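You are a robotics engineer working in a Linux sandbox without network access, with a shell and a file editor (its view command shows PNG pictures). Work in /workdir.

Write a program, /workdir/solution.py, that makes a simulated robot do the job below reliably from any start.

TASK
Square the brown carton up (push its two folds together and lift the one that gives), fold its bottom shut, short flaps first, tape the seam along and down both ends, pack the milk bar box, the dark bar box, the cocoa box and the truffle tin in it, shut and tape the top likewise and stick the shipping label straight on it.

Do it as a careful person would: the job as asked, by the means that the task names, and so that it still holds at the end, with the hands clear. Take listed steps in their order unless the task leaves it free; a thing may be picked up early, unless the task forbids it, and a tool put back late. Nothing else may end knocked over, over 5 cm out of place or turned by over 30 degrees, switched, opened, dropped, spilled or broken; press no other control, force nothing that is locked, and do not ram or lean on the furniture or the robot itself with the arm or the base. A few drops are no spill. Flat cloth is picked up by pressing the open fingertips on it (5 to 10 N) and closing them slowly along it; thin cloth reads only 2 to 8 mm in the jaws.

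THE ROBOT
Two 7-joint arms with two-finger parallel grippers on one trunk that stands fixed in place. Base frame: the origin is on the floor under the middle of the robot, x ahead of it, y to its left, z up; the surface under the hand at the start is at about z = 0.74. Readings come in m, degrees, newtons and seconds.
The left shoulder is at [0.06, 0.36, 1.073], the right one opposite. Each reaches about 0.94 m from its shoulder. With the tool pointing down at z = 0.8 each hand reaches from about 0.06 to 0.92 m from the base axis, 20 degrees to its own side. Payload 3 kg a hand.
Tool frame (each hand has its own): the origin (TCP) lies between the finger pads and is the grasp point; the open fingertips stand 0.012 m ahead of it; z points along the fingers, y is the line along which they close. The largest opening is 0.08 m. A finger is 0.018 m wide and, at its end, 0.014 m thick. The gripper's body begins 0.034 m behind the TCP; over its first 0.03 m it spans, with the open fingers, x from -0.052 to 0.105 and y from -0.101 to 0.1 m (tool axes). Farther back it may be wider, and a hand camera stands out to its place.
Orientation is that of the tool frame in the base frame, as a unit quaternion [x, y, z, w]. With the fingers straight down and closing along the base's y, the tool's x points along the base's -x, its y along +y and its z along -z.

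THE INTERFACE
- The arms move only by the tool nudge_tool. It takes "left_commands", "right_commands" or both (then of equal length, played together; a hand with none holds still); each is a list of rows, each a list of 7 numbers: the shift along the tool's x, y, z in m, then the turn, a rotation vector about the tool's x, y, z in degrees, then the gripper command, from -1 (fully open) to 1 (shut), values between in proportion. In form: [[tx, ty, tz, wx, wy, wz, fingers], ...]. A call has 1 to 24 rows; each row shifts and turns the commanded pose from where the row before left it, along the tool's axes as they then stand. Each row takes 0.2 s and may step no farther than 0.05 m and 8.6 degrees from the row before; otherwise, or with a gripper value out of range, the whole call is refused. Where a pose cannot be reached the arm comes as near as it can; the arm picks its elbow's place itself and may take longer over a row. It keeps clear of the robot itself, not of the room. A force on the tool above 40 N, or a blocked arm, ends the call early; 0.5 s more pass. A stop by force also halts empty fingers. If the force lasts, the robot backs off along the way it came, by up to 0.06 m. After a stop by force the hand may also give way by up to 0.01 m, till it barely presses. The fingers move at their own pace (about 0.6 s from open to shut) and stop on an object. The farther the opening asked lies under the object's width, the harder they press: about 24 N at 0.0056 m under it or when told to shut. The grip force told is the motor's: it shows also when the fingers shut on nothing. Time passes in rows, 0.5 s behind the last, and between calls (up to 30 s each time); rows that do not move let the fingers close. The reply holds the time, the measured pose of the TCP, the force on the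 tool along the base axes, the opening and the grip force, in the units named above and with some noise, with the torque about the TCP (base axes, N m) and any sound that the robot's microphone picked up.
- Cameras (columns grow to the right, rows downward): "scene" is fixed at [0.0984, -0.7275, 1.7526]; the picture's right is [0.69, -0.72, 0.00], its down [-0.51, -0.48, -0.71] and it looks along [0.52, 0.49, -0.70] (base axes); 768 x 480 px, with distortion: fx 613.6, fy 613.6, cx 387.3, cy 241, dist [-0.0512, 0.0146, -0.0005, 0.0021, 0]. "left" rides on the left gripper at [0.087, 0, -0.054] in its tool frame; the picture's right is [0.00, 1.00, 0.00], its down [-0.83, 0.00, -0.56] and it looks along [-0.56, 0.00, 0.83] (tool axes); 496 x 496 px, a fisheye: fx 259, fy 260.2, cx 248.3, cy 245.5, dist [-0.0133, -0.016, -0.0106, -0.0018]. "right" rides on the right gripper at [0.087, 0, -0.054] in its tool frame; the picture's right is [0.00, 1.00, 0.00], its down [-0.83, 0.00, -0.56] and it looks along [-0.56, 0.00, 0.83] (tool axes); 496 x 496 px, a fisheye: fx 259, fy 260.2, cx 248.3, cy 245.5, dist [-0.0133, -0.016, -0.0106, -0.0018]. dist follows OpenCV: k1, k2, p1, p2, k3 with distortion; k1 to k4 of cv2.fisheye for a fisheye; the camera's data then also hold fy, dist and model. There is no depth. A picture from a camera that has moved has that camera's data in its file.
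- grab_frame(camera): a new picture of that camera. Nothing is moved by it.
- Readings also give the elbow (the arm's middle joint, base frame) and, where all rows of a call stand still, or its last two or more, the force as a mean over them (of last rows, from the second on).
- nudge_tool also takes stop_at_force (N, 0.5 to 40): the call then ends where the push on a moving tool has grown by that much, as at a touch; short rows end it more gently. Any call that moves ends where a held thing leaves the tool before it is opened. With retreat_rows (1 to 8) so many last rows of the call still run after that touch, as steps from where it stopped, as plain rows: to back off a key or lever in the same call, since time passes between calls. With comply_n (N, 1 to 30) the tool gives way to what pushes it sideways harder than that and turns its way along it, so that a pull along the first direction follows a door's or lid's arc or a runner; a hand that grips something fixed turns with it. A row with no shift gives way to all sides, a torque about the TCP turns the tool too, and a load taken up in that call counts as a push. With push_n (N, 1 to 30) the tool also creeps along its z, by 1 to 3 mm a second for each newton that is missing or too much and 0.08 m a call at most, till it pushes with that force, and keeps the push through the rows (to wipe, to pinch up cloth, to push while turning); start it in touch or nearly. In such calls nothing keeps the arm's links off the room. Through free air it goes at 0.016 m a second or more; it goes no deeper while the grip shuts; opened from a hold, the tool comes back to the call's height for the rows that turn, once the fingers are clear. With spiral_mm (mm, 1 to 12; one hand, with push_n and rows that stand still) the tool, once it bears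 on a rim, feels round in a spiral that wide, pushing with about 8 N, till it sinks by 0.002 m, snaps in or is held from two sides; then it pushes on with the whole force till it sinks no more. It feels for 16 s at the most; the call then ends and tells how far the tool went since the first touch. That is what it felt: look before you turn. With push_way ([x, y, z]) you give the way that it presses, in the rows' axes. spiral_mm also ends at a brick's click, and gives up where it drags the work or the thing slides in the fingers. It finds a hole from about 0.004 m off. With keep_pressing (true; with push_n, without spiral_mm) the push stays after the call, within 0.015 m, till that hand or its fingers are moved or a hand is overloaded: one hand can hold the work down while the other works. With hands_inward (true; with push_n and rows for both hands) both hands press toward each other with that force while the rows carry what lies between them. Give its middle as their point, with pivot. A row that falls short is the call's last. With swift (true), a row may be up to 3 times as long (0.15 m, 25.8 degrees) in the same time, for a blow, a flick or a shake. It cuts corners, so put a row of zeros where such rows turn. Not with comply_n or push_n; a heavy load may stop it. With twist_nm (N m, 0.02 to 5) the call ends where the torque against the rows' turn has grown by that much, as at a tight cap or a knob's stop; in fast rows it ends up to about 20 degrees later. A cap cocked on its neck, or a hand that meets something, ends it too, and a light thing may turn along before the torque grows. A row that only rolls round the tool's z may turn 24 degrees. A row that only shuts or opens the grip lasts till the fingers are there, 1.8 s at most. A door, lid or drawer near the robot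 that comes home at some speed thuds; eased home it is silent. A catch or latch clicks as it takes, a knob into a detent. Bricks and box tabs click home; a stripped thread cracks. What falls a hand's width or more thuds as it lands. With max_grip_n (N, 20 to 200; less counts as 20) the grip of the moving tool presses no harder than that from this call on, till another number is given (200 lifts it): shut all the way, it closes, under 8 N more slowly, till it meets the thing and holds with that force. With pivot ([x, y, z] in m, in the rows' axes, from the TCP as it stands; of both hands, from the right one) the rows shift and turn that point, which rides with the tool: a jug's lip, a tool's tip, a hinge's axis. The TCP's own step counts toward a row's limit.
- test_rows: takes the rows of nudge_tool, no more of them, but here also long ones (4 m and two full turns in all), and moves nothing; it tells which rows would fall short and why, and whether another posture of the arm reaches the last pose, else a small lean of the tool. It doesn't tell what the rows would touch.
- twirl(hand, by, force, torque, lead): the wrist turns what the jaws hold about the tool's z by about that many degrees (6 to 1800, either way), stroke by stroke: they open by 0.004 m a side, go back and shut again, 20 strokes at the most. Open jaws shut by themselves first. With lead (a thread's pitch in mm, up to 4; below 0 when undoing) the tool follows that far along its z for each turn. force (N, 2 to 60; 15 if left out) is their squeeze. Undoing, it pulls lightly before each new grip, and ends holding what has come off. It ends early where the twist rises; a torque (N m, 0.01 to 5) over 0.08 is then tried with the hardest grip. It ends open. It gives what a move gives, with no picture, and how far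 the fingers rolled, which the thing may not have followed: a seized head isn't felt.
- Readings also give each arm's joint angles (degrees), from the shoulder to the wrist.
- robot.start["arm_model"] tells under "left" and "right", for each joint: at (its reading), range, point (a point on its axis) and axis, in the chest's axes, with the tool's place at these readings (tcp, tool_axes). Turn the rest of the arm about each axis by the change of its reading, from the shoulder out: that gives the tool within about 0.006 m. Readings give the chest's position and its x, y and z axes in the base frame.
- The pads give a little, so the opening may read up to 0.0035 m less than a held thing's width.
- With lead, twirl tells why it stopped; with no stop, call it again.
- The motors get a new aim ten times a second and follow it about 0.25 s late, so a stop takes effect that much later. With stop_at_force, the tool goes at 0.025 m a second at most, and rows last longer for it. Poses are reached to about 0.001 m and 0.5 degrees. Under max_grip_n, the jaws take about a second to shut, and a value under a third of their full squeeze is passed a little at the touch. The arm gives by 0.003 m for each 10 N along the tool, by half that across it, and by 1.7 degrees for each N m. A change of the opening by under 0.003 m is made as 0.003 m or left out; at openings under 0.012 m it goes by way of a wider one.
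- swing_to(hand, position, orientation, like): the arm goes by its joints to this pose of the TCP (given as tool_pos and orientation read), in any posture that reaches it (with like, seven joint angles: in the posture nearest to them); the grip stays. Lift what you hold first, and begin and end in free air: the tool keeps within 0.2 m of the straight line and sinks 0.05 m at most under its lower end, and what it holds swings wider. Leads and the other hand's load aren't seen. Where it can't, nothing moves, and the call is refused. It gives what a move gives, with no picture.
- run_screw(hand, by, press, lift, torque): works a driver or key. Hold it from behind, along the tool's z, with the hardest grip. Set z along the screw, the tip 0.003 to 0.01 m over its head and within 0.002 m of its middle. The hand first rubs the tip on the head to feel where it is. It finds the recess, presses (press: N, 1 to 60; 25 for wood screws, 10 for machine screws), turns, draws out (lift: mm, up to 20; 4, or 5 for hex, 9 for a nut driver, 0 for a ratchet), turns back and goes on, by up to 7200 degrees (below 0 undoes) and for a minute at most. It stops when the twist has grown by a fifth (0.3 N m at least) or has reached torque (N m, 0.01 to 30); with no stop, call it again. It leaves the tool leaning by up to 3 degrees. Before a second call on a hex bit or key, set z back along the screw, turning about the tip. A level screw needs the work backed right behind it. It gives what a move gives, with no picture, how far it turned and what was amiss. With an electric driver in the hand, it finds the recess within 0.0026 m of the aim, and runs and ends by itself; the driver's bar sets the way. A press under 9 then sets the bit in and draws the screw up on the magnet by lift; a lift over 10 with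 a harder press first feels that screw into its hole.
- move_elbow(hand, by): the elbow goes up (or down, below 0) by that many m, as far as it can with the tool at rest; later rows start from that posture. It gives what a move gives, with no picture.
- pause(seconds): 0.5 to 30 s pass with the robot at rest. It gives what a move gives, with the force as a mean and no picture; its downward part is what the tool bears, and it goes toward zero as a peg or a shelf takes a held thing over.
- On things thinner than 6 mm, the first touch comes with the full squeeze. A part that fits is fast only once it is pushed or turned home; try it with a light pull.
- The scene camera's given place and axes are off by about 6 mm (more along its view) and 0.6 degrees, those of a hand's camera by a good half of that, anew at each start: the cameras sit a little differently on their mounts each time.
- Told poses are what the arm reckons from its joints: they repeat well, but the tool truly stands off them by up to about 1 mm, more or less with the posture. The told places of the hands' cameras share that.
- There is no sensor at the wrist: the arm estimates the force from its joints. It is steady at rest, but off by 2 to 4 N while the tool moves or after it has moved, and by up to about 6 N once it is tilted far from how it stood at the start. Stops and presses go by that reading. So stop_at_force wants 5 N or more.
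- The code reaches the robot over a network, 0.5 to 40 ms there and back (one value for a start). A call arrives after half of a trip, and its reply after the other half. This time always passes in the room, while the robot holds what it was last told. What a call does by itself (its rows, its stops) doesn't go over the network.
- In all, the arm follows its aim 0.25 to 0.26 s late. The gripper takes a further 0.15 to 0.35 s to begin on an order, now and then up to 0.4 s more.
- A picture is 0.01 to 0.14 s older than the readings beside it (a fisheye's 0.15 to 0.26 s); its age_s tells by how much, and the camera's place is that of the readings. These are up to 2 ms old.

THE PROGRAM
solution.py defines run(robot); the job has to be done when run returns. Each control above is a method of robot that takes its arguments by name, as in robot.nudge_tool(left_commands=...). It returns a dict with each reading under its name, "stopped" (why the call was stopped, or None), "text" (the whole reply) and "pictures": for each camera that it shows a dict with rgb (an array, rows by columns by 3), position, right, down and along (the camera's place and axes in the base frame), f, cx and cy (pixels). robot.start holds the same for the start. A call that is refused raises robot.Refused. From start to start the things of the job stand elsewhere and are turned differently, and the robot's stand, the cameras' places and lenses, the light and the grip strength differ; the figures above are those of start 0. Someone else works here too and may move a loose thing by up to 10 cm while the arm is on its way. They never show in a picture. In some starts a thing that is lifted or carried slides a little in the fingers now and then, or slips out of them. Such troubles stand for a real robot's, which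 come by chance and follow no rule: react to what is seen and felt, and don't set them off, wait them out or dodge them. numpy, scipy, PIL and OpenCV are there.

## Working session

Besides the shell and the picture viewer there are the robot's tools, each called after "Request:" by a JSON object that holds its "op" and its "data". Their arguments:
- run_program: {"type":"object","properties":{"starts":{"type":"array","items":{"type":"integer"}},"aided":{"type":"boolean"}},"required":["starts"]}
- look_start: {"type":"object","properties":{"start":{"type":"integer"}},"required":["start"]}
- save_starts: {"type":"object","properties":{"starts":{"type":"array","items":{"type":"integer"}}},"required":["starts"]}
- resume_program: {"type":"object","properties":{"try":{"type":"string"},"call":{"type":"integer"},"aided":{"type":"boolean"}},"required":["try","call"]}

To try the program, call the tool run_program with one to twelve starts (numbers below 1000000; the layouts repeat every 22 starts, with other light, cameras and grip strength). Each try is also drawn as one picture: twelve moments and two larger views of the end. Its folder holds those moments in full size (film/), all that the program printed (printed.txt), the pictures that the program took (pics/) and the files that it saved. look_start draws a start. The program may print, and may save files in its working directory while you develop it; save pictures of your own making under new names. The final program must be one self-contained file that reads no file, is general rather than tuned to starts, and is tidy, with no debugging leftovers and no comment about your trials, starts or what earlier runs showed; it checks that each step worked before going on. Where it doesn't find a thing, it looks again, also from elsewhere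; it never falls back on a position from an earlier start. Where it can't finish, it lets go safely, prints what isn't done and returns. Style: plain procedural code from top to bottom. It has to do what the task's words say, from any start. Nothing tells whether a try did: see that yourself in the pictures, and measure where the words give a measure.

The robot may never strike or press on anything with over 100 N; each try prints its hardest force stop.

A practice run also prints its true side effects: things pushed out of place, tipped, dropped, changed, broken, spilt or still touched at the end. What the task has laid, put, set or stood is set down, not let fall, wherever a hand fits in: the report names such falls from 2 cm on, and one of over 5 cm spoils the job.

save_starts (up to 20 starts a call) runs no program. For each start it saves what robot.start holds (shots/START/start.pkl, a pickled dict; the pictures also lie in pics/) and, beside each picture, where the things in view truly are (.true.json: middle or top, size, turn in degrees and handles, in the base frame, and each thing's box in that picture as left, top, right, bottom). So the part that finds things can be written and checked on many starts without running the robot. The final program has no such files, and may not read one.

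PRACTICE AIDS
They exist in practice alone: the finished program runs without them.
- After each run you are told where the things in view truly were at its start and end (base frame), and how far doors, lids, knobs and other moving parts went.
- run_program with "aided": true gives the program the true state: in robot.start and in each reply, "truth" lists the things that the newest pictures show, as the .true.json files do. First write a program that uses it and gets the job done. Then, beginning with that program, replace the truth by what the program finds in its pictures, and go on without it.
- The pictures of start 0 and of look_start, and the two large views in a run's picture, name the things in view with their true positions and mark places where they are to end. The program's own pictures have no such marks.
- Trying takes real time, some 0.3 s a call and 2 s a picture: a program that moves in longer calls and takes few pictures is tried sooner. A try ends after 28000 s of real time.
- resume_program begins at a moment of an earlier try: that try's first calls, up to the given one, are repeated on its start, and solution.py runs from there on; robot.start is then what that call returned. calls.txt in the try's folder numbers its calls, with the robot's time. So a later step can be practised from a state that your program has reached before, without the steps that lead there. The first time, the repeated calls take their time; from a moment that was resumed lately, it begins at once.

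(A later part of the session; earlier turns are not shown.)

```bash
cd /workdir; sed -n 346,700p src/job.py
```

```text
    S['bare'] = set(range(18))


# ---------------------------------------------------------------- taping
# The gun's frame: x toward its nose, y toward the roll's side, z along the roller's axle.

GUN_GRASP = vec(-0.037, -0.016, 0.002), axes(vec(sin(16), 0, -cos(16)), Y)
GUN_POSTURE = (-10, 32, 9, 93, 85, 61, 46)
# How it may lie, by its roll from lying on its side plate: the height of its middle and the rise of its nose.
GUN_LIES = {0: (0.029, 0), 180: (0.027, 4), -90: (0.049, 20), 90: (0.045, 7), 270: (0.077, -36)}
RIGHTING_PLACE = vec(0.73, -0.62, -25)
HUB, ROLLER = vec(0.038, 0.01, 0), vec(0.1415, -0.0505, 0)
CORNER = 0.012 * math.pi / 2
SEAM = 0.2272
END_STRETCHES = np.array([(0.006, 0.015), (0.026, 0.036), (0.046, 0.049)])


def gun_frame(place, lie=0):
    height, rise = GUN_LIES[lie]
    return on(upright(place, TABLE + height), (np.zeros(3), rot(Y, -rise) @ rot(X, lie)))


def gun_parking():
    """Where the gun is out of the way of the work: its own place, if that is far enough to the right."""
    home = S['gun_home']
    return home if home[1] < -0.575 else vec(home[0], -0.63, 0)


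def gun_grasp(place):
    return on(gun_frame(place), GUN_GRASP)


def look_at_gun():
    looks = [(0.75, -0.6, 0, 22), (0.8, -0.42, 0, 22), (0.87, -0.3, 180, 0), (0.83, -0.62, 180, 0), (0.62, -0.5, 0, 10),
             (0.72, -0.8, 0, 35), (0.87, -0.45, 180, 0)]
    if S['gun']:
        looks.insert(0, (*np.clip(S['gun'][0][:2], (0.62, -0.68), (0.8, -0.25)), 0, 22))
    S['gun'] = peer('right', 'the tape gun', looks, lambda views: find_gun(views, S['gun']))


def gun_lies_at(place, distance, degrees):
    return S['gun'] is not None and S['gun'][1] == 0 and near(S['gun'][0], place, distance, degrees)


def is_free(pose, opening=0.05):
    """Can the right hand get down to this pose, clear of the carton, the gun's nose and a handle that stands up?"""
    frame = gun_frame(*S['gun'])
    solids = [(on(frame, (vec(0.13, -0.04, 0), np.eye(3))), vec(0.024, 0.024, 0.028))]
    if S['gun'][1] % 180:
        solids.append((on(frame, (vec(-0.089, -0.016, 0), np.eye(3))), vec(0.07, 0.02, 0.025)))
    if not S['lying']:
        solids.append((upright(S['box']['place']), vec(0.12, 0.085, centre_height(S['box']['floored']) + 0.06)))
    return (clearance(placed(pose, hand_points(opening)), solids + solids_near(None, S['goods'], None)) > 0.005
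            and all(posture('right', backed(pose, by), 0.4) is not None for by in (0, 0.12)))


def get_over(pose):
    """The right hand goes over a pose, above the carton's height or as near to that as it reaches."""
    tops = [blend(above(pose), pose, k) for k in span(0, 1, 0.1)]
    travel('right', next((top for top in tops if posture('right', top, 0.4) is not None), pose))


def grip_gun(grasp, thickness=0.0215):
    """Shut the right jaws on the gun by this grasp; False if it is not where it was, or is not caught."""
    place, lie = S['gun']
    pose = on(gun_frame(place, lie), grasp)
    S['jaws']['right'] = thickness + 0.0285
    get_over(backed(pose, 0.12))
    go_one('right', backed(pose, 0.12), backed(pose, 0.05))
    seen, support = fit([picture('right')], 'red', gun_shape(lie), place, vec(0.02, 0.02, 12))
    log('gun hover', ((seen - place) * [1e3, 1e3, 1]).round(1), 'q%.2f' % support)  # DEV
    if support > (0.3 if lie % 180 else 0.6) and near(seen, place, 0.015, 8):
        pose = on(gun_frame(seen, lie), grasp)
        if go_one('right', backed(pose, 0.04), pose, touch=10):
            set_jaws(right=0)
            log('gun grip', dev('right'))  # DEV
            if holds('right', thickness):
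                S['loads']['right'], S['gun'] = pose, None
                return True
            set_jaws(right=thickness + 0.0285)
    go_one('right', backed(S['aim']['right'], 0.06))
    return False


def poke(*ways):
    """Bring the shut right fingertips, as upright as they can be, to the start of one of the ways; returns their poses along it."""
    for pitch, yaw in grid((0, 20, 40, 52, 62), (160, 90, 0, 130, 180)):
        R = rot(Z, yaw) @ rot(Y, pitch) @ axes(-Z, Y)
        for way in ways:
            poses = [(spot + 0.009 * sin(pitch) * Z - 0.012 * R[:, 2], R) for spot in way]
            if is_free(poses[0], 0.004):
                log('poke', way[0], pitch, yaw)  # DEV
                S['jaws']['right'] = 0.004
                get_over(backed(poses[0], 0.06))
                go_one('right', shifted(poses[0], 0.015 * Z), step=0.03)
                return poses
    raise Trouble('the tape gun lies where it cannot be taken')


def pull_gun():
    """Drag a gun that the jaws cannot get at, under the fingertips, to the open part of the table."""
    place, lie = S['gun']
    start = vec(*placed(gun_frame(place, lie), vec(0.035, -0.003, 0))[:2], TABLE + 0.057)
    goal = vec(0.725 + 0.055 * cos(place[2]), -0.58 + 0.03 * sin(place[2]), start[2])
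    way = poke([start, np.minimum(start, (0.84, -0.56, 1)), goal])
    if not go_one('right', shifted(way[0], -0.018 * Z), touch=6):
        height = S['at']['right'][0][2] - 0.007
        go_one('right', *[at_height(pose, height) for pose in way], step=0.01)
        log('pulled', dev('right'))  # DEV
        S['gun'] = place + goal - start, lie


def push_gun():
    """Push a gun that stands on its edge sideways, if it can be done toward the open part of the table."""
    frame = gun_frame(*S['gun'])
    top = placed(frame, HUB) + 0.03 * Z
    side = frame[1][:, 2] * np.sign(frame[1][:, 2] @ (vec(0.74, -0.62, 0) - top))
    go_one('right', *poke(*[(top - 0.062 * way, top + 0.045 * way) for way in (side, -side)]), step=0.01)


def tip_gun():
    """Take a gun that stands on its edge by its roll, roller or handle, slide it to the open part of the table and tip it onto its plate.

    False if the hand cannot get at it."""
    def tipped(yaw, angle):
        frame = gun_frame(RIGHTING_PLACE + yaw * Z, lie)
        foot, R = vec(*placed(frame, HUB - 0.027 * Z)[:2], TABLE), rot(np.cross(frame[1][:, 2], Z), angle)
        return on((foot + R @ (frame[0] - foot) + 0.002 * Z, R @ frame[1]), grasp)

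    def works(yaw):
        return (placed(tipped(yaw, 45), hand_points(0.08))[:, 2].min() > TABLE + 0.005
                and all(posture('right', pose, 0.6) is not None for pose in (tipped(yaw, 45), backed(tipped(yaw, 45), 0.06), tipped(yaw, 0))))

    frame, lie = gun_frame(*S['gun']), S['gun'][1]
    for part, pitch, way in grid(range(3), (0, 20, -20, 40, -40, 58, -58), (1, -1)):
        z = rot(Z, pitch) @ -frame[1][2]
        spot, thickness = [(HUB - 0.04 * z, 0.0515), (ROLLER, 0.0515), (vec(-0.11, -0.016, 0), 0.0335)][part]
        grasp = spot, axes(z, way * Z)
        yaw = next(filter(works, (0, 45, -45, 90, -90, 180)), None) if is_free(on(frame, grasp), thickness + 0.0285) else None
        if yaw is not None:
            break
    else:
        return False
    log('tip', pitch, yaw, part, way)  # DEV
    if grip_gun(grasp, thickness):
        go_one('right', *route('right', tipped(yaw, 0))[0], step=0.02, turn=5)
        go_one('right', *[tipped(yaw, angle) for angle in span(0, 45, 5)], step=0.01)
        set_jaws(right=0.08)
        del S['loads']['right']
        go_one('right', backed(S['aim']['right'], 0.06), step=0.02)
    return True


def right_gun():
    """Lift a gun that lies amiss by its butt, so that it swings down between the pads, and tip it over its nose onto its plate.

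    False if the hand cannot get at the butt."""
    def grasp(way, pitch):
        return vec(-0.138, -0.016, 0.002 * face), axes(vec(sin(pitch), 0, -face * cos(pitch)), way * Y)

    def leaning(spot, lean):
        return on(upright(RIGHTING_PLACE), (spot, axes(vec(sin(lean), 0, -cos(lean)), way * Y)))

    def tipping(slope):
        nose = vec(0.1535, -0.016, np.interp(slope, [20, 50], [0.003, -0.003]))
        return leaning(nose + rot(Y, slope) @ vec(-0.2915, 0, 0.028), np.interp(slope, [5, 45], [0, 30]))

    face = cos(S['gun'][1])
    for pitch, way in grid((0, 25, -25), (face, -face)):
        pose = on(gun_frame(*S['gun']), grasp(way, pitch))
        if is_free(pose) and posture('right', shifted(pose, 0.3 * Z), 0.4) is not None:
            break
    else:
        return False
    log('right', pitch, way)  # DEV
    if grip_gun(grasp(way, pitch)):
        go_one('right', shifted(S['aim']['right'], 0.3 * Z), step=0.02)
        travel('right', leaning(vec(-0.13, 0, 0.335), -25))
        hang_off()  # DEV
        travel('right', shifted(tipping(85), 0.035 * Z))
        hang_off()  # DEV
        go_one('right', *[tipping(slope) for slope in span(85, 0, 3)], step=0.02)
        hang_off()  # DEV
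        S['gun'] = RIGHTING_PLACE, 0
        release('right')
    return True


def take_gun():
    for _ in range(9):
        look_at_gun()
        place, lie = S['gun']
        apart = S['lying'] or place[1] < -0.52
        if lie % 180:
            if not tip_gun():
                push_gun()
        elif apart and lie == 0 and is_free(gun_grasp(place)):
            if grip_gun(GUN_GRASP):
                go_one('right', shifted(S['aim']['right'], 0.03 * Z), step=0.01)
                expect(holds('right', 0.0215), 'the tape gun has slipped')
                return
        elif not (apart and right_gun()):
            pull_gun()
    raise Trouble('the tape gun could not be taken')


def carry_gun(pose, like=None):
    """Bring the gun over or under a pose of the hand, keeping it low over the table."""
    hull = (brick((-0.153, -0.063, -0.029), (0.153, 0.063, 0.029)) - GUN_GRASP[0]) @ GUN_GRASP[1]
    way = [S['aim']['right']] + route('right', pose, like)[0]
    way = [blend(a, b, k) for a, b in zip(way, way[1:]) for k in (0.5, 1)]
    go_one('right', *[at_height(pose, TABLE + 0.03 - (hull @ pose[1][2]).min()) for pose in way], step=0.03)


def lay_gun(place):
    carry_gun(gun_grasp(place))
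    set_down('right', gun_grasp(place))
    S['gun'] = place, 0
    look_at_gun()
    expect(gun_lies_at(place, 0.03, 20), 'the tape gun does not lie where it should')


def check_gun():
    """The left hand looks whether the handle is still at its place between the right pads."""
    def shape(x):
        p, R = on(GUN_GRASP, (vec(x[0], 0, x[1]), rot(Y, x[2])))
        return [placed(S['at']['right'], (gun_handle() - p) @ R)]

    travel('left', camera_pose(shape(np.zeros(3))[0].mean(0), -45, 60, 0.33))
    slide, support = fit([picture('left')], 'red', shape, np.zeros(3), vec(0.01, 0.01, 5))
    log('sits', (slide * [1e3, 1e3, 1]).round(1), 'q%.2f' % support)  # DEV
    expect(support > 0.5 and np.linalg.norm(slide[:2]) < 0.009 and abs(slide[2]) < 6, 'the tape gun has slid in the jaws')


def roller_pose(run, slope, press):
    """The hand's pose with the roller pressed on the seam, run from the far top edge, the nose down by slope."""
    radius = 0.012 - press
    far, near = np.clip(run / CORNER, 0, 1) * 90, np.clip((run - CORNER - SEAM) / CORNER, 0, 1) * 90
    along = np.clip(run - CORNER, 0, SEAM)
    down = max(-run, run - 2 * CORNER - SEAM, 0)
    roller = vec(SEAM / 2 - along + radius * cos(far + near), 0, 0.0528 - down + radius * sin(far + near))
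    R = rot(Y, slope) @ rot(X, 90)
    return on(on(box_frame(), (roller - R @ ROLLER, R)), GUN_GRASP)


def roll_on(stretch, start, end, slope, press, most, more):
    """Roll over a stretch, and again with more press until its tape is heard to run; returns the press to go on with."""
    for trial in np.arange(press, most + 1e-4, more):
        S['heard'] = ''
        go_one('right', roller_pose(start, slope, trial), roller_pose(end, slope, trial), step=0.004)
        S['bare'] -= set(sorted(S['bare'], key=lambda other: abs(other - stretch - 0.1))[:S['heard'].count('rip')])
        if stretch not in S['bare']:
            S.setdefault('rolls', []).append('%.0f%s' % (trial * 1000, '*' * (S['heard'].count('rip') - 1) + 'S' * ('snap' in S['heard'])))  # DEV
            return trial
    S.setdefault('rolls', []).append('-')  # DEV
    return press


def run_tape():
    """The left hand holds the flaps shut while the right runs the gun up the far wall, along the seam and down."""
    frame = box_frame()

    def end_hold(height):
        return on(frame, (vec(-0.08, 0, height) + rot(Y, -25) @ vec(0, 0, 0.0158), rot(Y, -25) @ axes(-Z, Y)))

    def side_hold(height, out=0.05):
        R = rot(X, -35) @ axes(-Z, X)
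        return on(frame, (vec(-0.03, out, height + 0.005) - 0.012 * R[:, 2], R))

    ready = roller_pose(-0.049, 78, -0.025)
    aside = shifted(ready, frame[1] @ vec(-0.03, -0.2, 0.04))
    upended = vec(0.72, -0.6, TABLE + 0.23), ready[1]
    carry_gun(upended, GUN_POSTURE)
    go_one('right', aside, step=0.03)
    travel('right', aside, like=GUN_POSTURE)
    go_one('right', shifted(ready, frame[1] @ vec(0, -0.1, 0)), ready, step=0.03)
    settle('right')
    S['jaws']['left'] = 0.06
    check_gun()
    travel('left', end_hold(0.15))
    go_one('left', end_hold(0.11))
    go_one('left', end_hold(0.052), step=0.008)
    S['jaws']['left'] = 0.03
    go_one('left', end_hold(0.052), end_hold(0.047), step=0.001)
    log('hold', dev('left'))  # DEV
    gun_off()  # DEV
    S['bare'], press = set(range(18)), 0.007
    for i, (start, end) in enumerate(reversed(END_STRETCHES)):
        press = roll_on(i, -end, -start, 78, press, 0.024, 0.003)
    go_one('right', *[roller_pose(run, 78, -0.001) for run in span(-0.004, CORNER + 0.002, 0.003)], step=0.004)
    press = 0.0025
    marks = CORNER + np.linspace(0, SEAM, 13)
    for i, (start, end) in enumerate(zip(marks, marks[1:])):
        press = roll_on(3 + i, start + 0.005, end - 0.005, 70, press, 0.0115, 0.002)
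        if i == 3:
            go_one('left', end_hold(0.075), step=0.01)
            S['jaws']['left'] = 0.06
            go_one('left', shifted(end_hold(0.08), 0.1 * frame[1][:, 1]), side_hold(0.08, 0.09), side_hold(0.06))
            go_one('left', side_hold(0.043), step=0.004)
            log('side hold', dev('left'))  # DEV
    edge = CORNER + SEAM
    go_one('right', *[roller_pose(edge - 0.004, slope, -0.002) for slope in span(70, 6, 4)])
    go_one('right', *[roller_pose(run, 6, -0.002) for run in span(edge, edge + CORNER + 0.003, 0.003)])
    press = 0.003
    for i, (start, end) in enumerate(edge + CORNER + END_STRETCHES):
        press = roll_on(15 + i, start, end, 6, press, 0.016, 0.002)
    gun_off()  # DEV
    S['heard'] = ''
    end -= 0.004
    go_one('right', *[roller_pose(end, slope, 0.003) for slope in span(6, 30, 4)])
    for slope in span(34, 58, 4):
        go_one('right', roller_pose(end, slope, 0.003), turn=4)
        if 'snap' in S['heard']:
            break
    log('cut', slope, S['heard'], ' '.join(S.pop('rolls')))  # DEV
    away = roller_pose(end, slope, -0.02)
    go_one('right', away, shifted(away, 0.08 * Z), step=0.02)
    go_one('left', side_hold(0.07), step=0.01)
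    stand_by('left')
    go_one('right', shifted(roller_pose(edge, 70, -0.06), frame[1] @ vec(0.05, -0.2, 0)), upended)


def tape_seam():
    rest = S['gun_home'] if S['box']['floored'] else gun_parking()
    if S['bare'] or not gun_lies_at(rest, 0.03, 20):
        take_gun()
        if S['bare']:
            run_tape()
        lay_gun(rest)
    look_at_carton(flaps=vec(90, 90, 90, 90))
    travel('left', camera_pose(box_frame()[0], S['box']['place'][2] - 27, 42, 0.45))
    S['bare'] = S['bare'] & {0, 1, 2} | bare_stretches(picture('left'))
    expect(not S['bare'], 'the tape does not hold all along')


# ---------------------------------------------------------------- turning the carton over

def turn_over():
    """Clamp the long walls between both hands' fingertips and roll the carton onto its taped bottom."""
    start = S['box']['place']

    def clamp(angle, press=0.004, lift=0.02, tilt=None):
        place = start + (TURNED_PLACE - start) * angle / 180
        height = 0.1136 * sin(angle) + max(0.126 * cos(angle), -0.053 * cos(angle)) + lift
        frame = on(upright(place, TABLE + height), (np.zeros(3), rot(Y, angle)))
        tilt = np.interp(angle, [20, 160], [10, -10]) if tilt is None else tilt
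        pair = []
        for side in (1, -1):
            z, x = -side * cos(tilt) * Y - sin(tilt) * Z, side * sin(tilt) * Y - cos(tilt) * Z
            edge = 0.009 * np.sign(tilt)
            tip = vec(0, side * (0.0785 - press), edge - 0.008) + edge * x
            pair.append(on(frame, (tip - 0.012 * z, axes(z, np.cross(z, x)))))
        return pair

    if S['box']['floored']:
```

```bash
cd /workdir; sed -n 700,1189p src/job.py
```

```text
    if S['box']['floored']:
        return
    wide = clamp(0, -0.03, 0)
    S['jaws'].update(left=0.08, right=0.08)
    for hand, pose, like in zip(HANDS, wide, ((18, 60, 13, 66, 61, 68, -119), (-9, 22, 2, 128, 89, 61, -147))):
        travel(hand, shifted(backed(pose, 0.02), 0.2 * Z), like=like)
    go_both(wide)
    go_both(clamp(0, lift=0), step=0.004)
    log('clamp', dev('left'), dev('right'))  # DEV
    go_both(clamp(0), step=0.005)
    go_both(*[clamp(angle) for angle in span(0, 180, 4.5)])
    go_both(*[clamp(180, tilt=tilt) for tilt in span(-10, -25, 2)])
    go_both(clamp(180, lift=0.001, tilt=-25), step=0.004)
    go_both(clamp(180, -0.02, 0.001, -25), step=0.005)
    go_both([backed(S['aim'][hand], 0.04) for hand in HANDS])
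    S['ceiling'] = 0.2
    look_at_carton(place=TURNED_PLACE, floored=True, flaps=vec(0, 0, 0, 0))
    if near(S['box']['place'], start, 0.015, 5):
        S['box'].update(floored=False, flaps=vec(90, 90, 90, 90))
        raise Trouble('the carton has not come along')


def open_top():
    """Bring the carton to where the left hand can fill it and bend its top flaps outward."""
    def pair(angle, out=0.0):
        return [flap_push(side, angle, lean, 0.055, out, -1) for side, lean in ((-X, 22), (X, 0))]

    pinch_long_flaps()
    slide_by_flaps(PACK_PLACE, S['box']['a'])
    splay_long_flaps(vec(62, 80))
    look_at_carton()
    approach(pair(0, 0.012), 0.05)
    go_both(pair(0, 0.012), step=0.02)
    go_both(*[pair(angle) for angle in span(0, -90, 6)])
    go_both(*[pair(angle) for angle in span(-90, -30, 10)])
    look_at_carton(flaps=np.r_[-44, -44, S['box']['flaps'][2:]])
    expect(S['box']['flaps'].max() < -18, 'a top flap is in the way')


# ---------------------------------------------------------------- the goods

GOOD_TINTS = {'milk bar box': 'green', 'dark bar box': 'blue', 'cocoa box': 'orange', 'truffle tin': 'red'}
GOODS = tuple(GOOD_TINTS)
# How each is packed: the grasp's pitch, place and depth, then its place, droop and roll in the carton.
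PACKING = {'milk bar box': (29, -0.47, 0.002, vec(0.061, -0.016, 0.0072), 13, 18),
           'dark bar box': (29, -0.47, 0.002, vec(-0.061, -0.016, 0.0072), 13, -18),
           'cocoa box': (34, -0.69, 0.002, vec(0, -0.011, 0.0036), 24, 0),
           'truffle tin': (20, 0.0, 0.006, vec(0, -0.007, 0.0036), 0, 0)}


def half_size(name):
    return vec(0.0285, 0.0285, 0.0185) if 'tin' in name else vec(0.045, 0.026, 0.018)


def width(name):
    return 2 * S['halves'][name][1]


def good_frame(name, place):
    """The frame amid a good's underside. If it is propped on something, its place goes on with its rise, pitch and roll."""
    up, pitch, roll = np.r_[place[3:], 0, 0, 0][:3]
    R, half = rot(Y, pitch) @ rot(X, roll), S['halves'][name][2]
    return on(upright(place, TABLE + half + up), (-half * R[:, 2], R))


def block(low, high, pitch=0.012):
    """Points all over the faces of a block."""
    grid = np.stack(np.meshgrid(*[span(a, b, pitch) for a, b in zip(low, high)]), -1).reshape(-1, 3)
    return grid[((grid == low) | (grid == high)).any(1)]


def hand_points(opening):
    parts = [block((-0.02, -0.101, -0.1), (0.02, 0.101, -0.034), 0.02), block((-0.052, -0.016, -0.078), (-0.028, 0.016, -0.042)),
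             block((0.069, -0.013, -0.082), (0.105, 0.013, -0.048)), block((-0.045, -0.045, -0.2), (0.045, 0.045, -0.107), 0.03)]
    for z in span(-0.034, 0.012, 0.008):
        out = opening / 2 + np.interp(z, [-0.02, -0.006, 0.012], [0.026, 0.017, 0.014])
        parts.append([(x, side * y, z) for x in (-0.01, 0.01) for y in (opening / 2, out) for side in (1, -1)])
    return np.vstack(parts)


def clearance(points, solids):
    """The least distance of the points from the solids, each a frame with half sizes."""
    least = 1.0
    for (p, R), half in solids:
        over = np.abs((points - p) @ R) - half
        least = min(least, (np.linalg.norm(np.maximum(over, 0), axis=1) + np.minimum(over.max(1), 0)).min())
    return least


def solids_near(name, goods, carton):
    """What the hand has to keep clear of at a good: the other goods, the feeder and the open carton."""
    solids = [(backed(good_frame(other, place), -S['halves'][other][2]), S['halves'][other]) for other, place in goods.items() if other != name]
    label = upright(S['label'])
    solids += [(shifted(label, label[1] @ vec(0.026, 0, 0.0375)), vec(0.06, 0.06, 0.0375)),
               (shifted(label, 0.07 * Z), vec(0.06, 0.04, 0.008))]
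    if carton is not None:
        frame = upright(carton)
        solids += [(shifted(frame, 0.053 * Z), vec(0.114, 0.079, 0.053)),
                   (shifted(frame, 0.138 * Z), vec(0.112, 0.116, 0.034)), (shifted(frame, 0.13 * Z), vec(0.168, 0.076, 0.03))]
    return solids


def grasp_on(name, pitch, along, depth, roll=0, yaw=0):
    """Jaws across a good, at a share of the way from its middle to its end and this deep under its top."""
    half = S['halves'][name]
    pose = vec(along * half[0], 0, 2 * half[2] - depth), rot(X, roll) @ rot(Y, -pitch) @ np.diag([1.0, -1, -1])
    return on((np.zeros(3), rot(Z, yaw)), pose)


def grasp_yaws(name):
    return range(0, 360, 20 if 'tin' in name else 180)


def packing_grasps(name):
    return [grasp_on(name, *PACKING[name][:3], yaw=yaw) for yaw in grasp_yaws(name)]


def moving_grasps(name):
    return [grasp_on(name, pitch, along, depth, roll, yaw) for depth, roll in ((0.009, 0), (0.002, 0), (0.002, 9), (0.002, -9))
            for pitch in (0, 25) for along in ((0,) if 'tin' in name else (0, -0.45, 0.45)) for yaw in grasp_yaws(name)]


def grasp_room(name, pose, solids):
    points = placed(pose, hand_points(width(name) + 0.016))
    return clearance(np.vstack([points, points + 0.04 * Z, points + 0.09 * Z]), solids)


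def best_grasp(name, place, grasps, solids, margin=0.0):
    """The grasp with the most room and the least twist of the wrist that the left arm reaches, or None."""
    poses = [on(good_frame(name, place), grasp) for grasp in grasps]
    rooms = [min(grasp_room(name, pose, solids), 0.012) for pose in poses]
    for i in sorted(range(len(grasps)), key=lambda i: (-rooms[i], abs(natural('left', poses[i])[6] + 30) // 50)):
        if rooms[i] > 0.003 + margin and all(posture('left', shifted(poses[i], up * Z), 1 + 30 * margin) is not None for up in (0, 0.22)):
            return grasps[i]
    return None


def outline(name, place):
    half = S['halves'][name]
    return placed(upright(place), block((-half[0], -half[1], 0.017), (half[0], half[1], 0.019)))


def lies_well(name, goods, margin=0.0):
    """Is this good flat on the table, out of the way of the work on the carton, and can it be taken for packing?"""
    return (len(goods[name]) == 3 and outline(name, goods[name])[:, 1].min() > 2 * margin
            and best_grasp(name, goods[name], packing_grasps(name), solids_near(name, goods, PACK_PLACE), margin) is not None)


def obstacles(name, carton):
    """What a good has to keep clear of: the carton, flat while its place is None, and all that the hand has to."""
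    flat = [(on(upright(S['lying'][0]), (vec(0, -0.075, 0.018), np.eye(3))), vec(0.127, 0.185, 0.02))] if carton is None else []
    return solids_near(name, S['goods'], carton) + flat


def fits(name, place, solids, gap):
    points, (front, left) = outline(name, place), S['edges']
    return points[:, 0].min() > front + 0.01 and points[:, 1].max() < left - 0.01 and clearance(points, solids) > gap


def free_place(name, grasp, carton):
    """The nearest place where this good, held by this grasp, can be set down and lies well."""
    goods, (front, left) = S['goods'], S['edges']
    solids = obstacles(name, carton)
    others = [other for other in goods if other != name and lies_well(other, goods)]
    places = [vec(x, y, goods[name][2] + yaw) for x in span(front + 0.04, 0.86, 0.025) for y in span(0.06, left - 0.04, 0.025)
              for yaw in range(-150, 181, 30)]
    for place in sorted(places, key=lambda p: np.linalg.norm(p[:2] - goods[name][:2]) + 4e-4 * abs(p[2] - goods[name][2])):
        after = {**goods, name: place}
        if (fits(name, place, solids, 0.02) and grasp_room(name, on(upright(place), grasp), solids) > 0.005
                and lies_well(name, after, 0.007) and best_grasp(name, place, [grasp], solids) is not None
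                and all(lies_well(other, after) for other in others)):
            return place
    return None


def slide_out(name, carton):
    """Drag a good that the jaws cannot get round, under the fingertips, to where they can."""
    start, solids = S['goods'][name][:3], obstacles(name, carton)
    gap = min(0.006, clearance(outline(name, start), solids) - 0.001)
    points = hand_points(0.02)
    presses = [grasp_on(name, 0, 0, -0.012 - S['goods'][name][3:4].sum(), yaw=yaw) for yaw in (90, 270)]
    for far in span(0.03, 0.12, 0.015):
        for bearing in range(0, 360, 20):
            way = [start + k * vec(cos(bearing), sin(bearing), 0) for k in span(0, far, 0.015)]
            if not all(fits(name, place, solids, gap) for place in way[1:]):
                continue
            if grasp_room_at_best(name, way[-1], solids) < 0.01:
                continue
            for press in presses:
                poses = [on(upright(place), press) for place in way]
                if (all(clearance(points @ R.T + p, solids) > 0.003 for p, R in poses)
                        and all(posture('left', pose) is not None for pose in (poses[0], poses[-1]))):
                    log('slide', name, start, '->', way[-1])  # DEV
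                    S['jaws']['left'] = 0.02
                    travel('left', above(poses[0]))
                    go_one('left', shifted(poses[0], 0.015 * Z), step=0.03)
                    if not go_one('left', shifted(poses[0], -0.008 * Z), touch=6):
                        height = S['at']['left'][0][2] - 0.003
                        go_one('left', at_height(poses[0], height), at_height(poses[-1], height), step=0.008)
                    S['astray'].add(name)
                    look_at_goods(name)
                    return True
    return False


def grasp_room_at_best(name, place, solids):
    grasp = best_grasp(name, place, moving_grasps(name), solids)
    return 0 if grasp is None else grasp_room(name, on(upright(place), grasp), solids)


def take_good(name, grasp):
    """Lift a good off the table; False if it is not where it was, or is not caught."""
    pose = on(good_frame(name, S['goods'][name]), grasp)
    S['jaws']['left'] = width(name) + 0.016
    travel('left', above(pose))
    go_one('left', shifted(pose, 0.04 * Z), step=0.03)
    seen = find_good([picture('left')], name, S['goods'][name])
    if near(seen, S['goods'][name], 0.008, 6):
        pose = on(good_frame(name, seen), grasp)
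        S['astray'].add(name)
        if go_one('left', shifted(pose, 0.03 * Z), pose, touch=8):
            set_jaws(left=0)
            if holds('left', width(name)):
                S['loads']['left'] = pose
                go_one('left', at_height(pose, TABLE + min(0.17, S['ceiling'] + 0.03)))
                expect(holds('left', width(name)), 'the %s has slipped' % name)
                return True
            set_jaws(left=width(name) + 0.016)
    log('missed', name, dev('left'))  # DEV
    return False


def move_good(name, carton=None):
    """Set a good down where it lies well; False if there is no way to do so now."""
    grasp = best_grasp(name, S['goods'][name], moving_grasps(name), obstacles(name, carton))
    place = None if grasp is None else free_place(name, grasp, carton)
    log('move', name, S['goods'][name], '->', place)  # DEV
    if place is None:
        return False
    if take_good(name, grasp):
        S['goods'][name] = place
        travel('left', above(on(upright(place), grasp)))
        set_down('left', on(upright(place), grasp))
        S['astray'].remove(name)
    look_at_goods(name)
    return True


def look_at_goods(*needed):
    """Find the goods on the table anew, from more places if the needed ones do not show at once or may have fallen."""
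    def find(view):
        views.extend(view)
        for name in unseen[:]:
            if name in S['astray']:
                place = find_fallen(views, name) if len(views) > 2 else None
            else:
                place = find_good(view, name, S['goods'][name])
            if place is not None:
                S['goods'][name] = place
                if len(place) == 3:
                    S['astray'].discard(name)
                unseen.remove(name)
        return None if set(needed) & set(unseen) else True

    unseen, views = list(S['goods']), []
    looks = [(0.71, 0.12, 0, 22), (0.73, 0.28, 0, 22), (0.75, 0.08, -50, 30), (0.83, 0.1, 180, 0), (0.62, 0.05, 0, 22)]
    peer('left', ' or '.join('the ' + name for name in needed), looks, find)


def make_room():
    """Move the goods that lie where the carton is worked on, or too near to be taken beside it."""
    look_at_goods(*(S['astray'] or GOODS))
    for _ in range(8):
        awkward = [name for name in GOODS if len(S['goods'][name]) > 3] or [name for name in GOODS if not lies_well(name, S['goods'])]
        if not any(move_good(name) for name in awkward) and not any(slide_out(name, None) for name in awkward):
            break
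    log('awkward', awkward)  # DEV
    if not gun_lies_at(gun_parking(), 0.01, 5):
        take_gun()
        lay_gun(gun_parking())
    look_at_carton()


def packing_pose(name, raised, aside):
    """The hand's pose with the good at its place in the carton, or one place aside; raised, it is nearer the middle and more upright."""
    *grasp, spot, droop, roll = PACKING[name]
    half, spot, roll = S['halves'][name], spot + 0.061 * aside * X, roll + 18 * aside
    lowest = half[0] * sin(droop) + half[1] * abs(sin(roll)) * cos(droop) + ('tin' in name) * 2 * S['halves']['cocoa box'][2]
    spot = spot * vec(np.interp(raised, [0.01, 0.04, 0.15], [1, 0.9, 0.6]), 1, 1) + (lowest + raised - 0.0522) * Z
    R = rot(Z, -90) @ rot(Y, np.interp(raised, [0.06, 0.15], [droop, 5])) @ rot(X, np.interp(raised, [0.04, 0.15], [roll, max(roll, 3)]))
    return on(on(box_frame(), (spot, R)), grasp_on(name, *grasp))


def stow(name):
    """Lower the good that the left hand holds into the carton, until it rests low enough for the flaps to shut over it."""
    def way(*heights):
        return [packing_pose(name, height, aside) for height in heights]

    over = at_height(packing_pose(name, 0.15, 0), TABLE + 0.235)
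    travel('left', (vec(0.68, 0.14, TABLE + 0.17), over[1]))
    go_one('left', (vec(0.68, 0.08, TABLE + 0.235), over[1]), over)
    for aside, most in ((0, 0.014), (-1, 0.014), (1, 0.014)) if 'tin' in name else [(0, 0.052)]:
        expect(holds('left', width(name)), 'the %s has slipped' % name)
        go_one('left', *way(0.06), step=0.02)
        go_one('left', *way(0.04, 0.01, -0.001), touch=7)
        high = S['at']['left'][0][2] - way(0)[0][0][2]
        picture('left'); log('placed', name, aside, '%.1f' % (high * 1e3), dev('left'), TRUTH[name]['centre'], TRUTH[name]['tilt']); held_off(name)  # DEV
        if high < most:
            set_jaws(left=width(name) + 0.01)
            del S['loads']['left']
        go_one('left', *way(max(high, 0.04), 0.06), over, step=0.03)
        if high < most:
            return
    raise Trouble('the %s does not go down' % name)


def lies_inside(name):
    travel('left', camera_pose(box_frame()[0], 40, 20, 0.31))
    view = picture('left')
    log('inside', name, ['%.3f' % share_inside(view, other) for other in GOODS], TRUTH[name]['centre'], TRUTH[name]['tilt'])  # DEV
    return share_inside(view, name) > (0.08 if 'cocoa' in name else 0.04)


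def pack(name):
    for _ in range(6):
        if name in S['astray'] and lies_inside(name):
            del S['goods'][name]
            look_at_carton()
            return
        look_at_goods(name)
        carton = S['box']['place']
        grasp = best_grasp(name, S['goods'][name], packing_grasps(name), solids_near(name, S['goods'], carton))
        if grasp is None:
            expect(move_good(name, carton) or slide_out(name, carton), 'the %s lies where it cannot be taken' % name)
        elif take_good(name, grasp):
            stow(name)
    raise Trouble('the %s could not be packed' % name)


# ---------------------------------------------------------------- the label

def label_pinch(frame, along, up, pitch):
    """The left hand's pose at the near end of the label, whose frame is given, pitched down toward it."""
    return on(frame, (vec(along, 0, up), axes(vec(cos(pitch), 0, -sin(pitch)), vec(sin(pitch), 0, cos(pitch)))))


def look_at_label():
    looks = [(0.81, 0.1, 0, 24), (0.82, 0.25, 0, 24), (0.85, 0.0, -30, 35), (0.85, 0.1, 180, 0)]
    S['label'] = peer('left', 'the label', looks, lambda views: find_label(views, S['label']))


def take_label():
    """Pinch the end that hangs over the feeder and peel the label off."""
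    look_at_label()
    frame = upright(S['label'], TABLE + 0.075)
    S['jaws']['left'] = 0.03
    travel('left', label_pinch(frame, -0.13, 0.2, 40), like=(45, 25, -35, 118, -25, 0, -45))
    go_one('left', label_pinch(frame, -0.09, 0.007, 40))
    settle('left')
    go_one('left', label_pinch(frame, -0.051, 0.007, 40), step=0.01)
    S['jaws']['left'] = 0.018
    go_one('left', label_pinch(frame, -0.041, 0.02, 40), step=0.002)
    set_jaws(left=0)
    go_one('left', label_pinch(frame, -0.036, 0.067, 40), label_pinch(frame, -0.03, 0.12, 40), step=0.005)
    go_one('left', label_pinch(frame, -0.06, 0.17, 40))


def stick_label():
    """Lay the label along the left long flap, pin its far end, let go of the near one and press all of it on."""
    def dab(along, height, lean=0):
        R = rot(Y, lean) @ axes(-Z, -Y)
        return on(frame, (vec(along, 0, height + 0.009 * sin(lean)) - 0.012 * R[:, 2], R))

    take_label()
    frame = on(box_frame(), (vec(0, 0.036, 0.0528), np.eye(3)))
    go_one('left', label_pinch(frame, -0.011, 0.13, 40))
    settle('left')
    go_one('left', *[label_pinch(frame, *way) for way in ((-0.011, 0.08, 40), (-0.028, 0.06, 45), (-0.039, 0.033, 50))], step=0.005)
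    S['jaws']['right'] = 0.04
    travel('right', shifted(dab(0.05, 0.1, 10), -0.2 * frame[1][:, 1]))
    go_one('right', dab(0.06, 0.05, 12), dab(0.04, 0.01, 12), step=0.03)
    go_one('right', dab(0.04, -0.005, 12), step=0.003)
    set_jaws(left=0.02)
    go_one('left', label_pinch(frame, -0.055, 0.033, 50), step=0.004)
    go_one('left', label_pinch(frame, -0.09, 0.04, 50), step=0.004)
    go_one('left', shifted(label_pinch(frame, -0.1, 0.06, 50), 0.2 * frame[1][:, 1]))
    stand_by('left')
    go_one('right', dab(0.04, 0.008, 12), dab(0.03, 0.03))
    for along in span(0.028, -0.046, 0.019):
        go_one('right', dab(along, 0.012), dab(along, -0.005), dab(along, -0.005), dab(along, 0.012), step=0.004)
    place = vec(*frame[0][:2], S['box']['place'][2])
    seen = watch('the label on the carton', frame[0], lambda views: find_stuck_label(views, place))
    log('label', seen - place, 'q%.2f' % S['support'], TRUTH['shipping label']['centre'], TRUTH['shipping label']['yaw'], TRUTH['shipping label']['foot_top_z'])  # DEV
    expect(near(seen, place, 0.02, 8), 'the label is not straight')


# ---------------------------------------------------------------- the job

def survey():
    """Each hand looks round from above its side of the table, to check its camera and to find the things."""
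    go(**{hand: [at_height(S['aim'][hand], 1.08)] for hand in HANDS})
    views = {hand: [] for hand in HANDS}
    for hand, side, point in (('right', -1, vec(0.62, -0.42, 1.13)), ('left', 1, vec(0.62, 0.12, 1.13))):
        for bearing, tilt in ((0, 12), (60, 30), (-60, 30), (0, 42)):
            travel(hand, camera_pose(point, side * bearing, tilt, 0))
            views[hand].append(picture(hand))
        calibrate(views[hand], [])
    lying, S['gun'] = find_lying(views['right'] + views['left'], None, 2), find_gun(views['right'])
    S['goods'] = {name: find_good(views['left'], name) for name in GOODS}
    flat = 'board', lambda x: lying_shape(np.r_[x, 1.5]), lying and lying[0]
    calibrate(views['right'], [flat, ('red', gun_shape(0), S['gun'] and S['gun'][0])])
    calibrate(views['left'], [flat] + [(GOOD_TINTS[name], good_shape(name), S['goods'][name]) for name in GOODS])
    S['lying'], S['edges'], S['label'] = lying or S['lying'], find_edges(views['left']), find_label(views['left'])
    if lying is None:
        look_at_carton()
    look_at_gun()
    S['gun_home'] = S['gun'][0]
    if S['label'] is None:
        look_at_label()


def bring_back():
    pinch_long_flaps()
    slide_by_flaps(SHUT_PLACE, S['box']['a'], -S['box']['flaps'][2:])
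    release_flaps()
    look_at_carton()
    expect(near(S['box']['place'], SHUT_PLACE, 0.015, 6), 'the carton has not come along')


def let_go():
    """After a mishap: take both hands clear of the work, and set down what they still carry."""
    for hand in HANDS:
        pose = S['aim'][hand]
        if hand in S['loads']:
            go_one(hand, shifted(pose, 0.06 * Z), step=0.02)
        elif pose[0][2] < TABLE + S['ceiling'] + 0.03:
            set_jaws(**{hand: S['jaws'][hand] or 0.04})
            go_one(hand, backed(pose, 0.03), step=0.02)
    rise(*HANDS)
    for hand, pose in list(S['loads'].items()):
        if reading(hand, 'finger_gap') > 0.01:
            stand_by('left' if hand == 'right' else 'right')
            go_one(hand, shifted(S['aim'][hand], (pose[0][1] - S['aim'][hand][0][1]) * 0.6 * Y))
            travel(hand, above(pose))
            set_down(hand, pose)
    S['loads'] = {}


def attempt(step, *arguments):
    """Do a step; where it goes wrong, let go, look at the carton anew and try again. Tells whether it got done."""
    troubles, S['repeats'] = [], 0
    while len(troubles) < 8:
        try:
            if troubles:
                let_go()
                look_at_carton()
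            step(*arguments)
            return True
        except Trouble as trouble:
            print('%s: %s' % (step.__name__, trouble))
            dev_trouble()  # DEV
            S['repeats'] = troubles.count(str(trouble))
            troubles.append(str(trouble))
    return False


def run(robot):
    S.update(robot=robot, chest=vec(*robot.start['chest position']), at={}, heard='', jaws=dict(left=0.08, right=0.08), loads={},
             mounts={hand: (np.zeros(3), np.eye(3)) for hand in HANDS}, greys={}, ceiling=0.08, lying=(None, 2),
             halves={name: half_size(name) for name in GOODS}, astray=set(),
             box={'place': STANDING_PLACE, 'a': 50, 'floored': False, 'flaps': np.zeros(4)})
    robot.start.setdefault('arm_model', MODEL)  # DEV
    S['model'] = {hand: {key: np.array(value) for key, value in robot.start['arm_model'][hand].items()} for hand in HANDS}
    note(robot.start)
    S['aim'] = dict(S['at'])
    job = [('finding the things', survey), ('making room', make_room),
           ('opening the carton', erect), ('squaring it up', set_square),
           ('folding the short bottom flaps', fold_short_flaps), ('folding the long bottom flaps', fold_long_flaps),
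           ('taping the bottom', tape_seam), ('turning the carton over', turn_over), ('opening its top', open_top),
           *[('packing the ' + name, pack, name) for name in GOODS],
           ('folding the short top flaps', fold_short_flaps), ('sliding the carton back', bring_back),
           ('folding the long top flaps', fold_long_flaps), ('taping the top', tape_seam), ('sticking the label on', stick_label)]
    for i, (_, *step) in enumerate(job):
        if not dev_step(i, job): continue  # DEV
        if not attempt(*step):
            attempt(let_go)
            print('Not done: %s.' % ', '.join(what for what, *_ in job[i:]))
            return
    dev_step(len(job), job)  # DEV
    print('The carton is packed, taped and labelled.')
```

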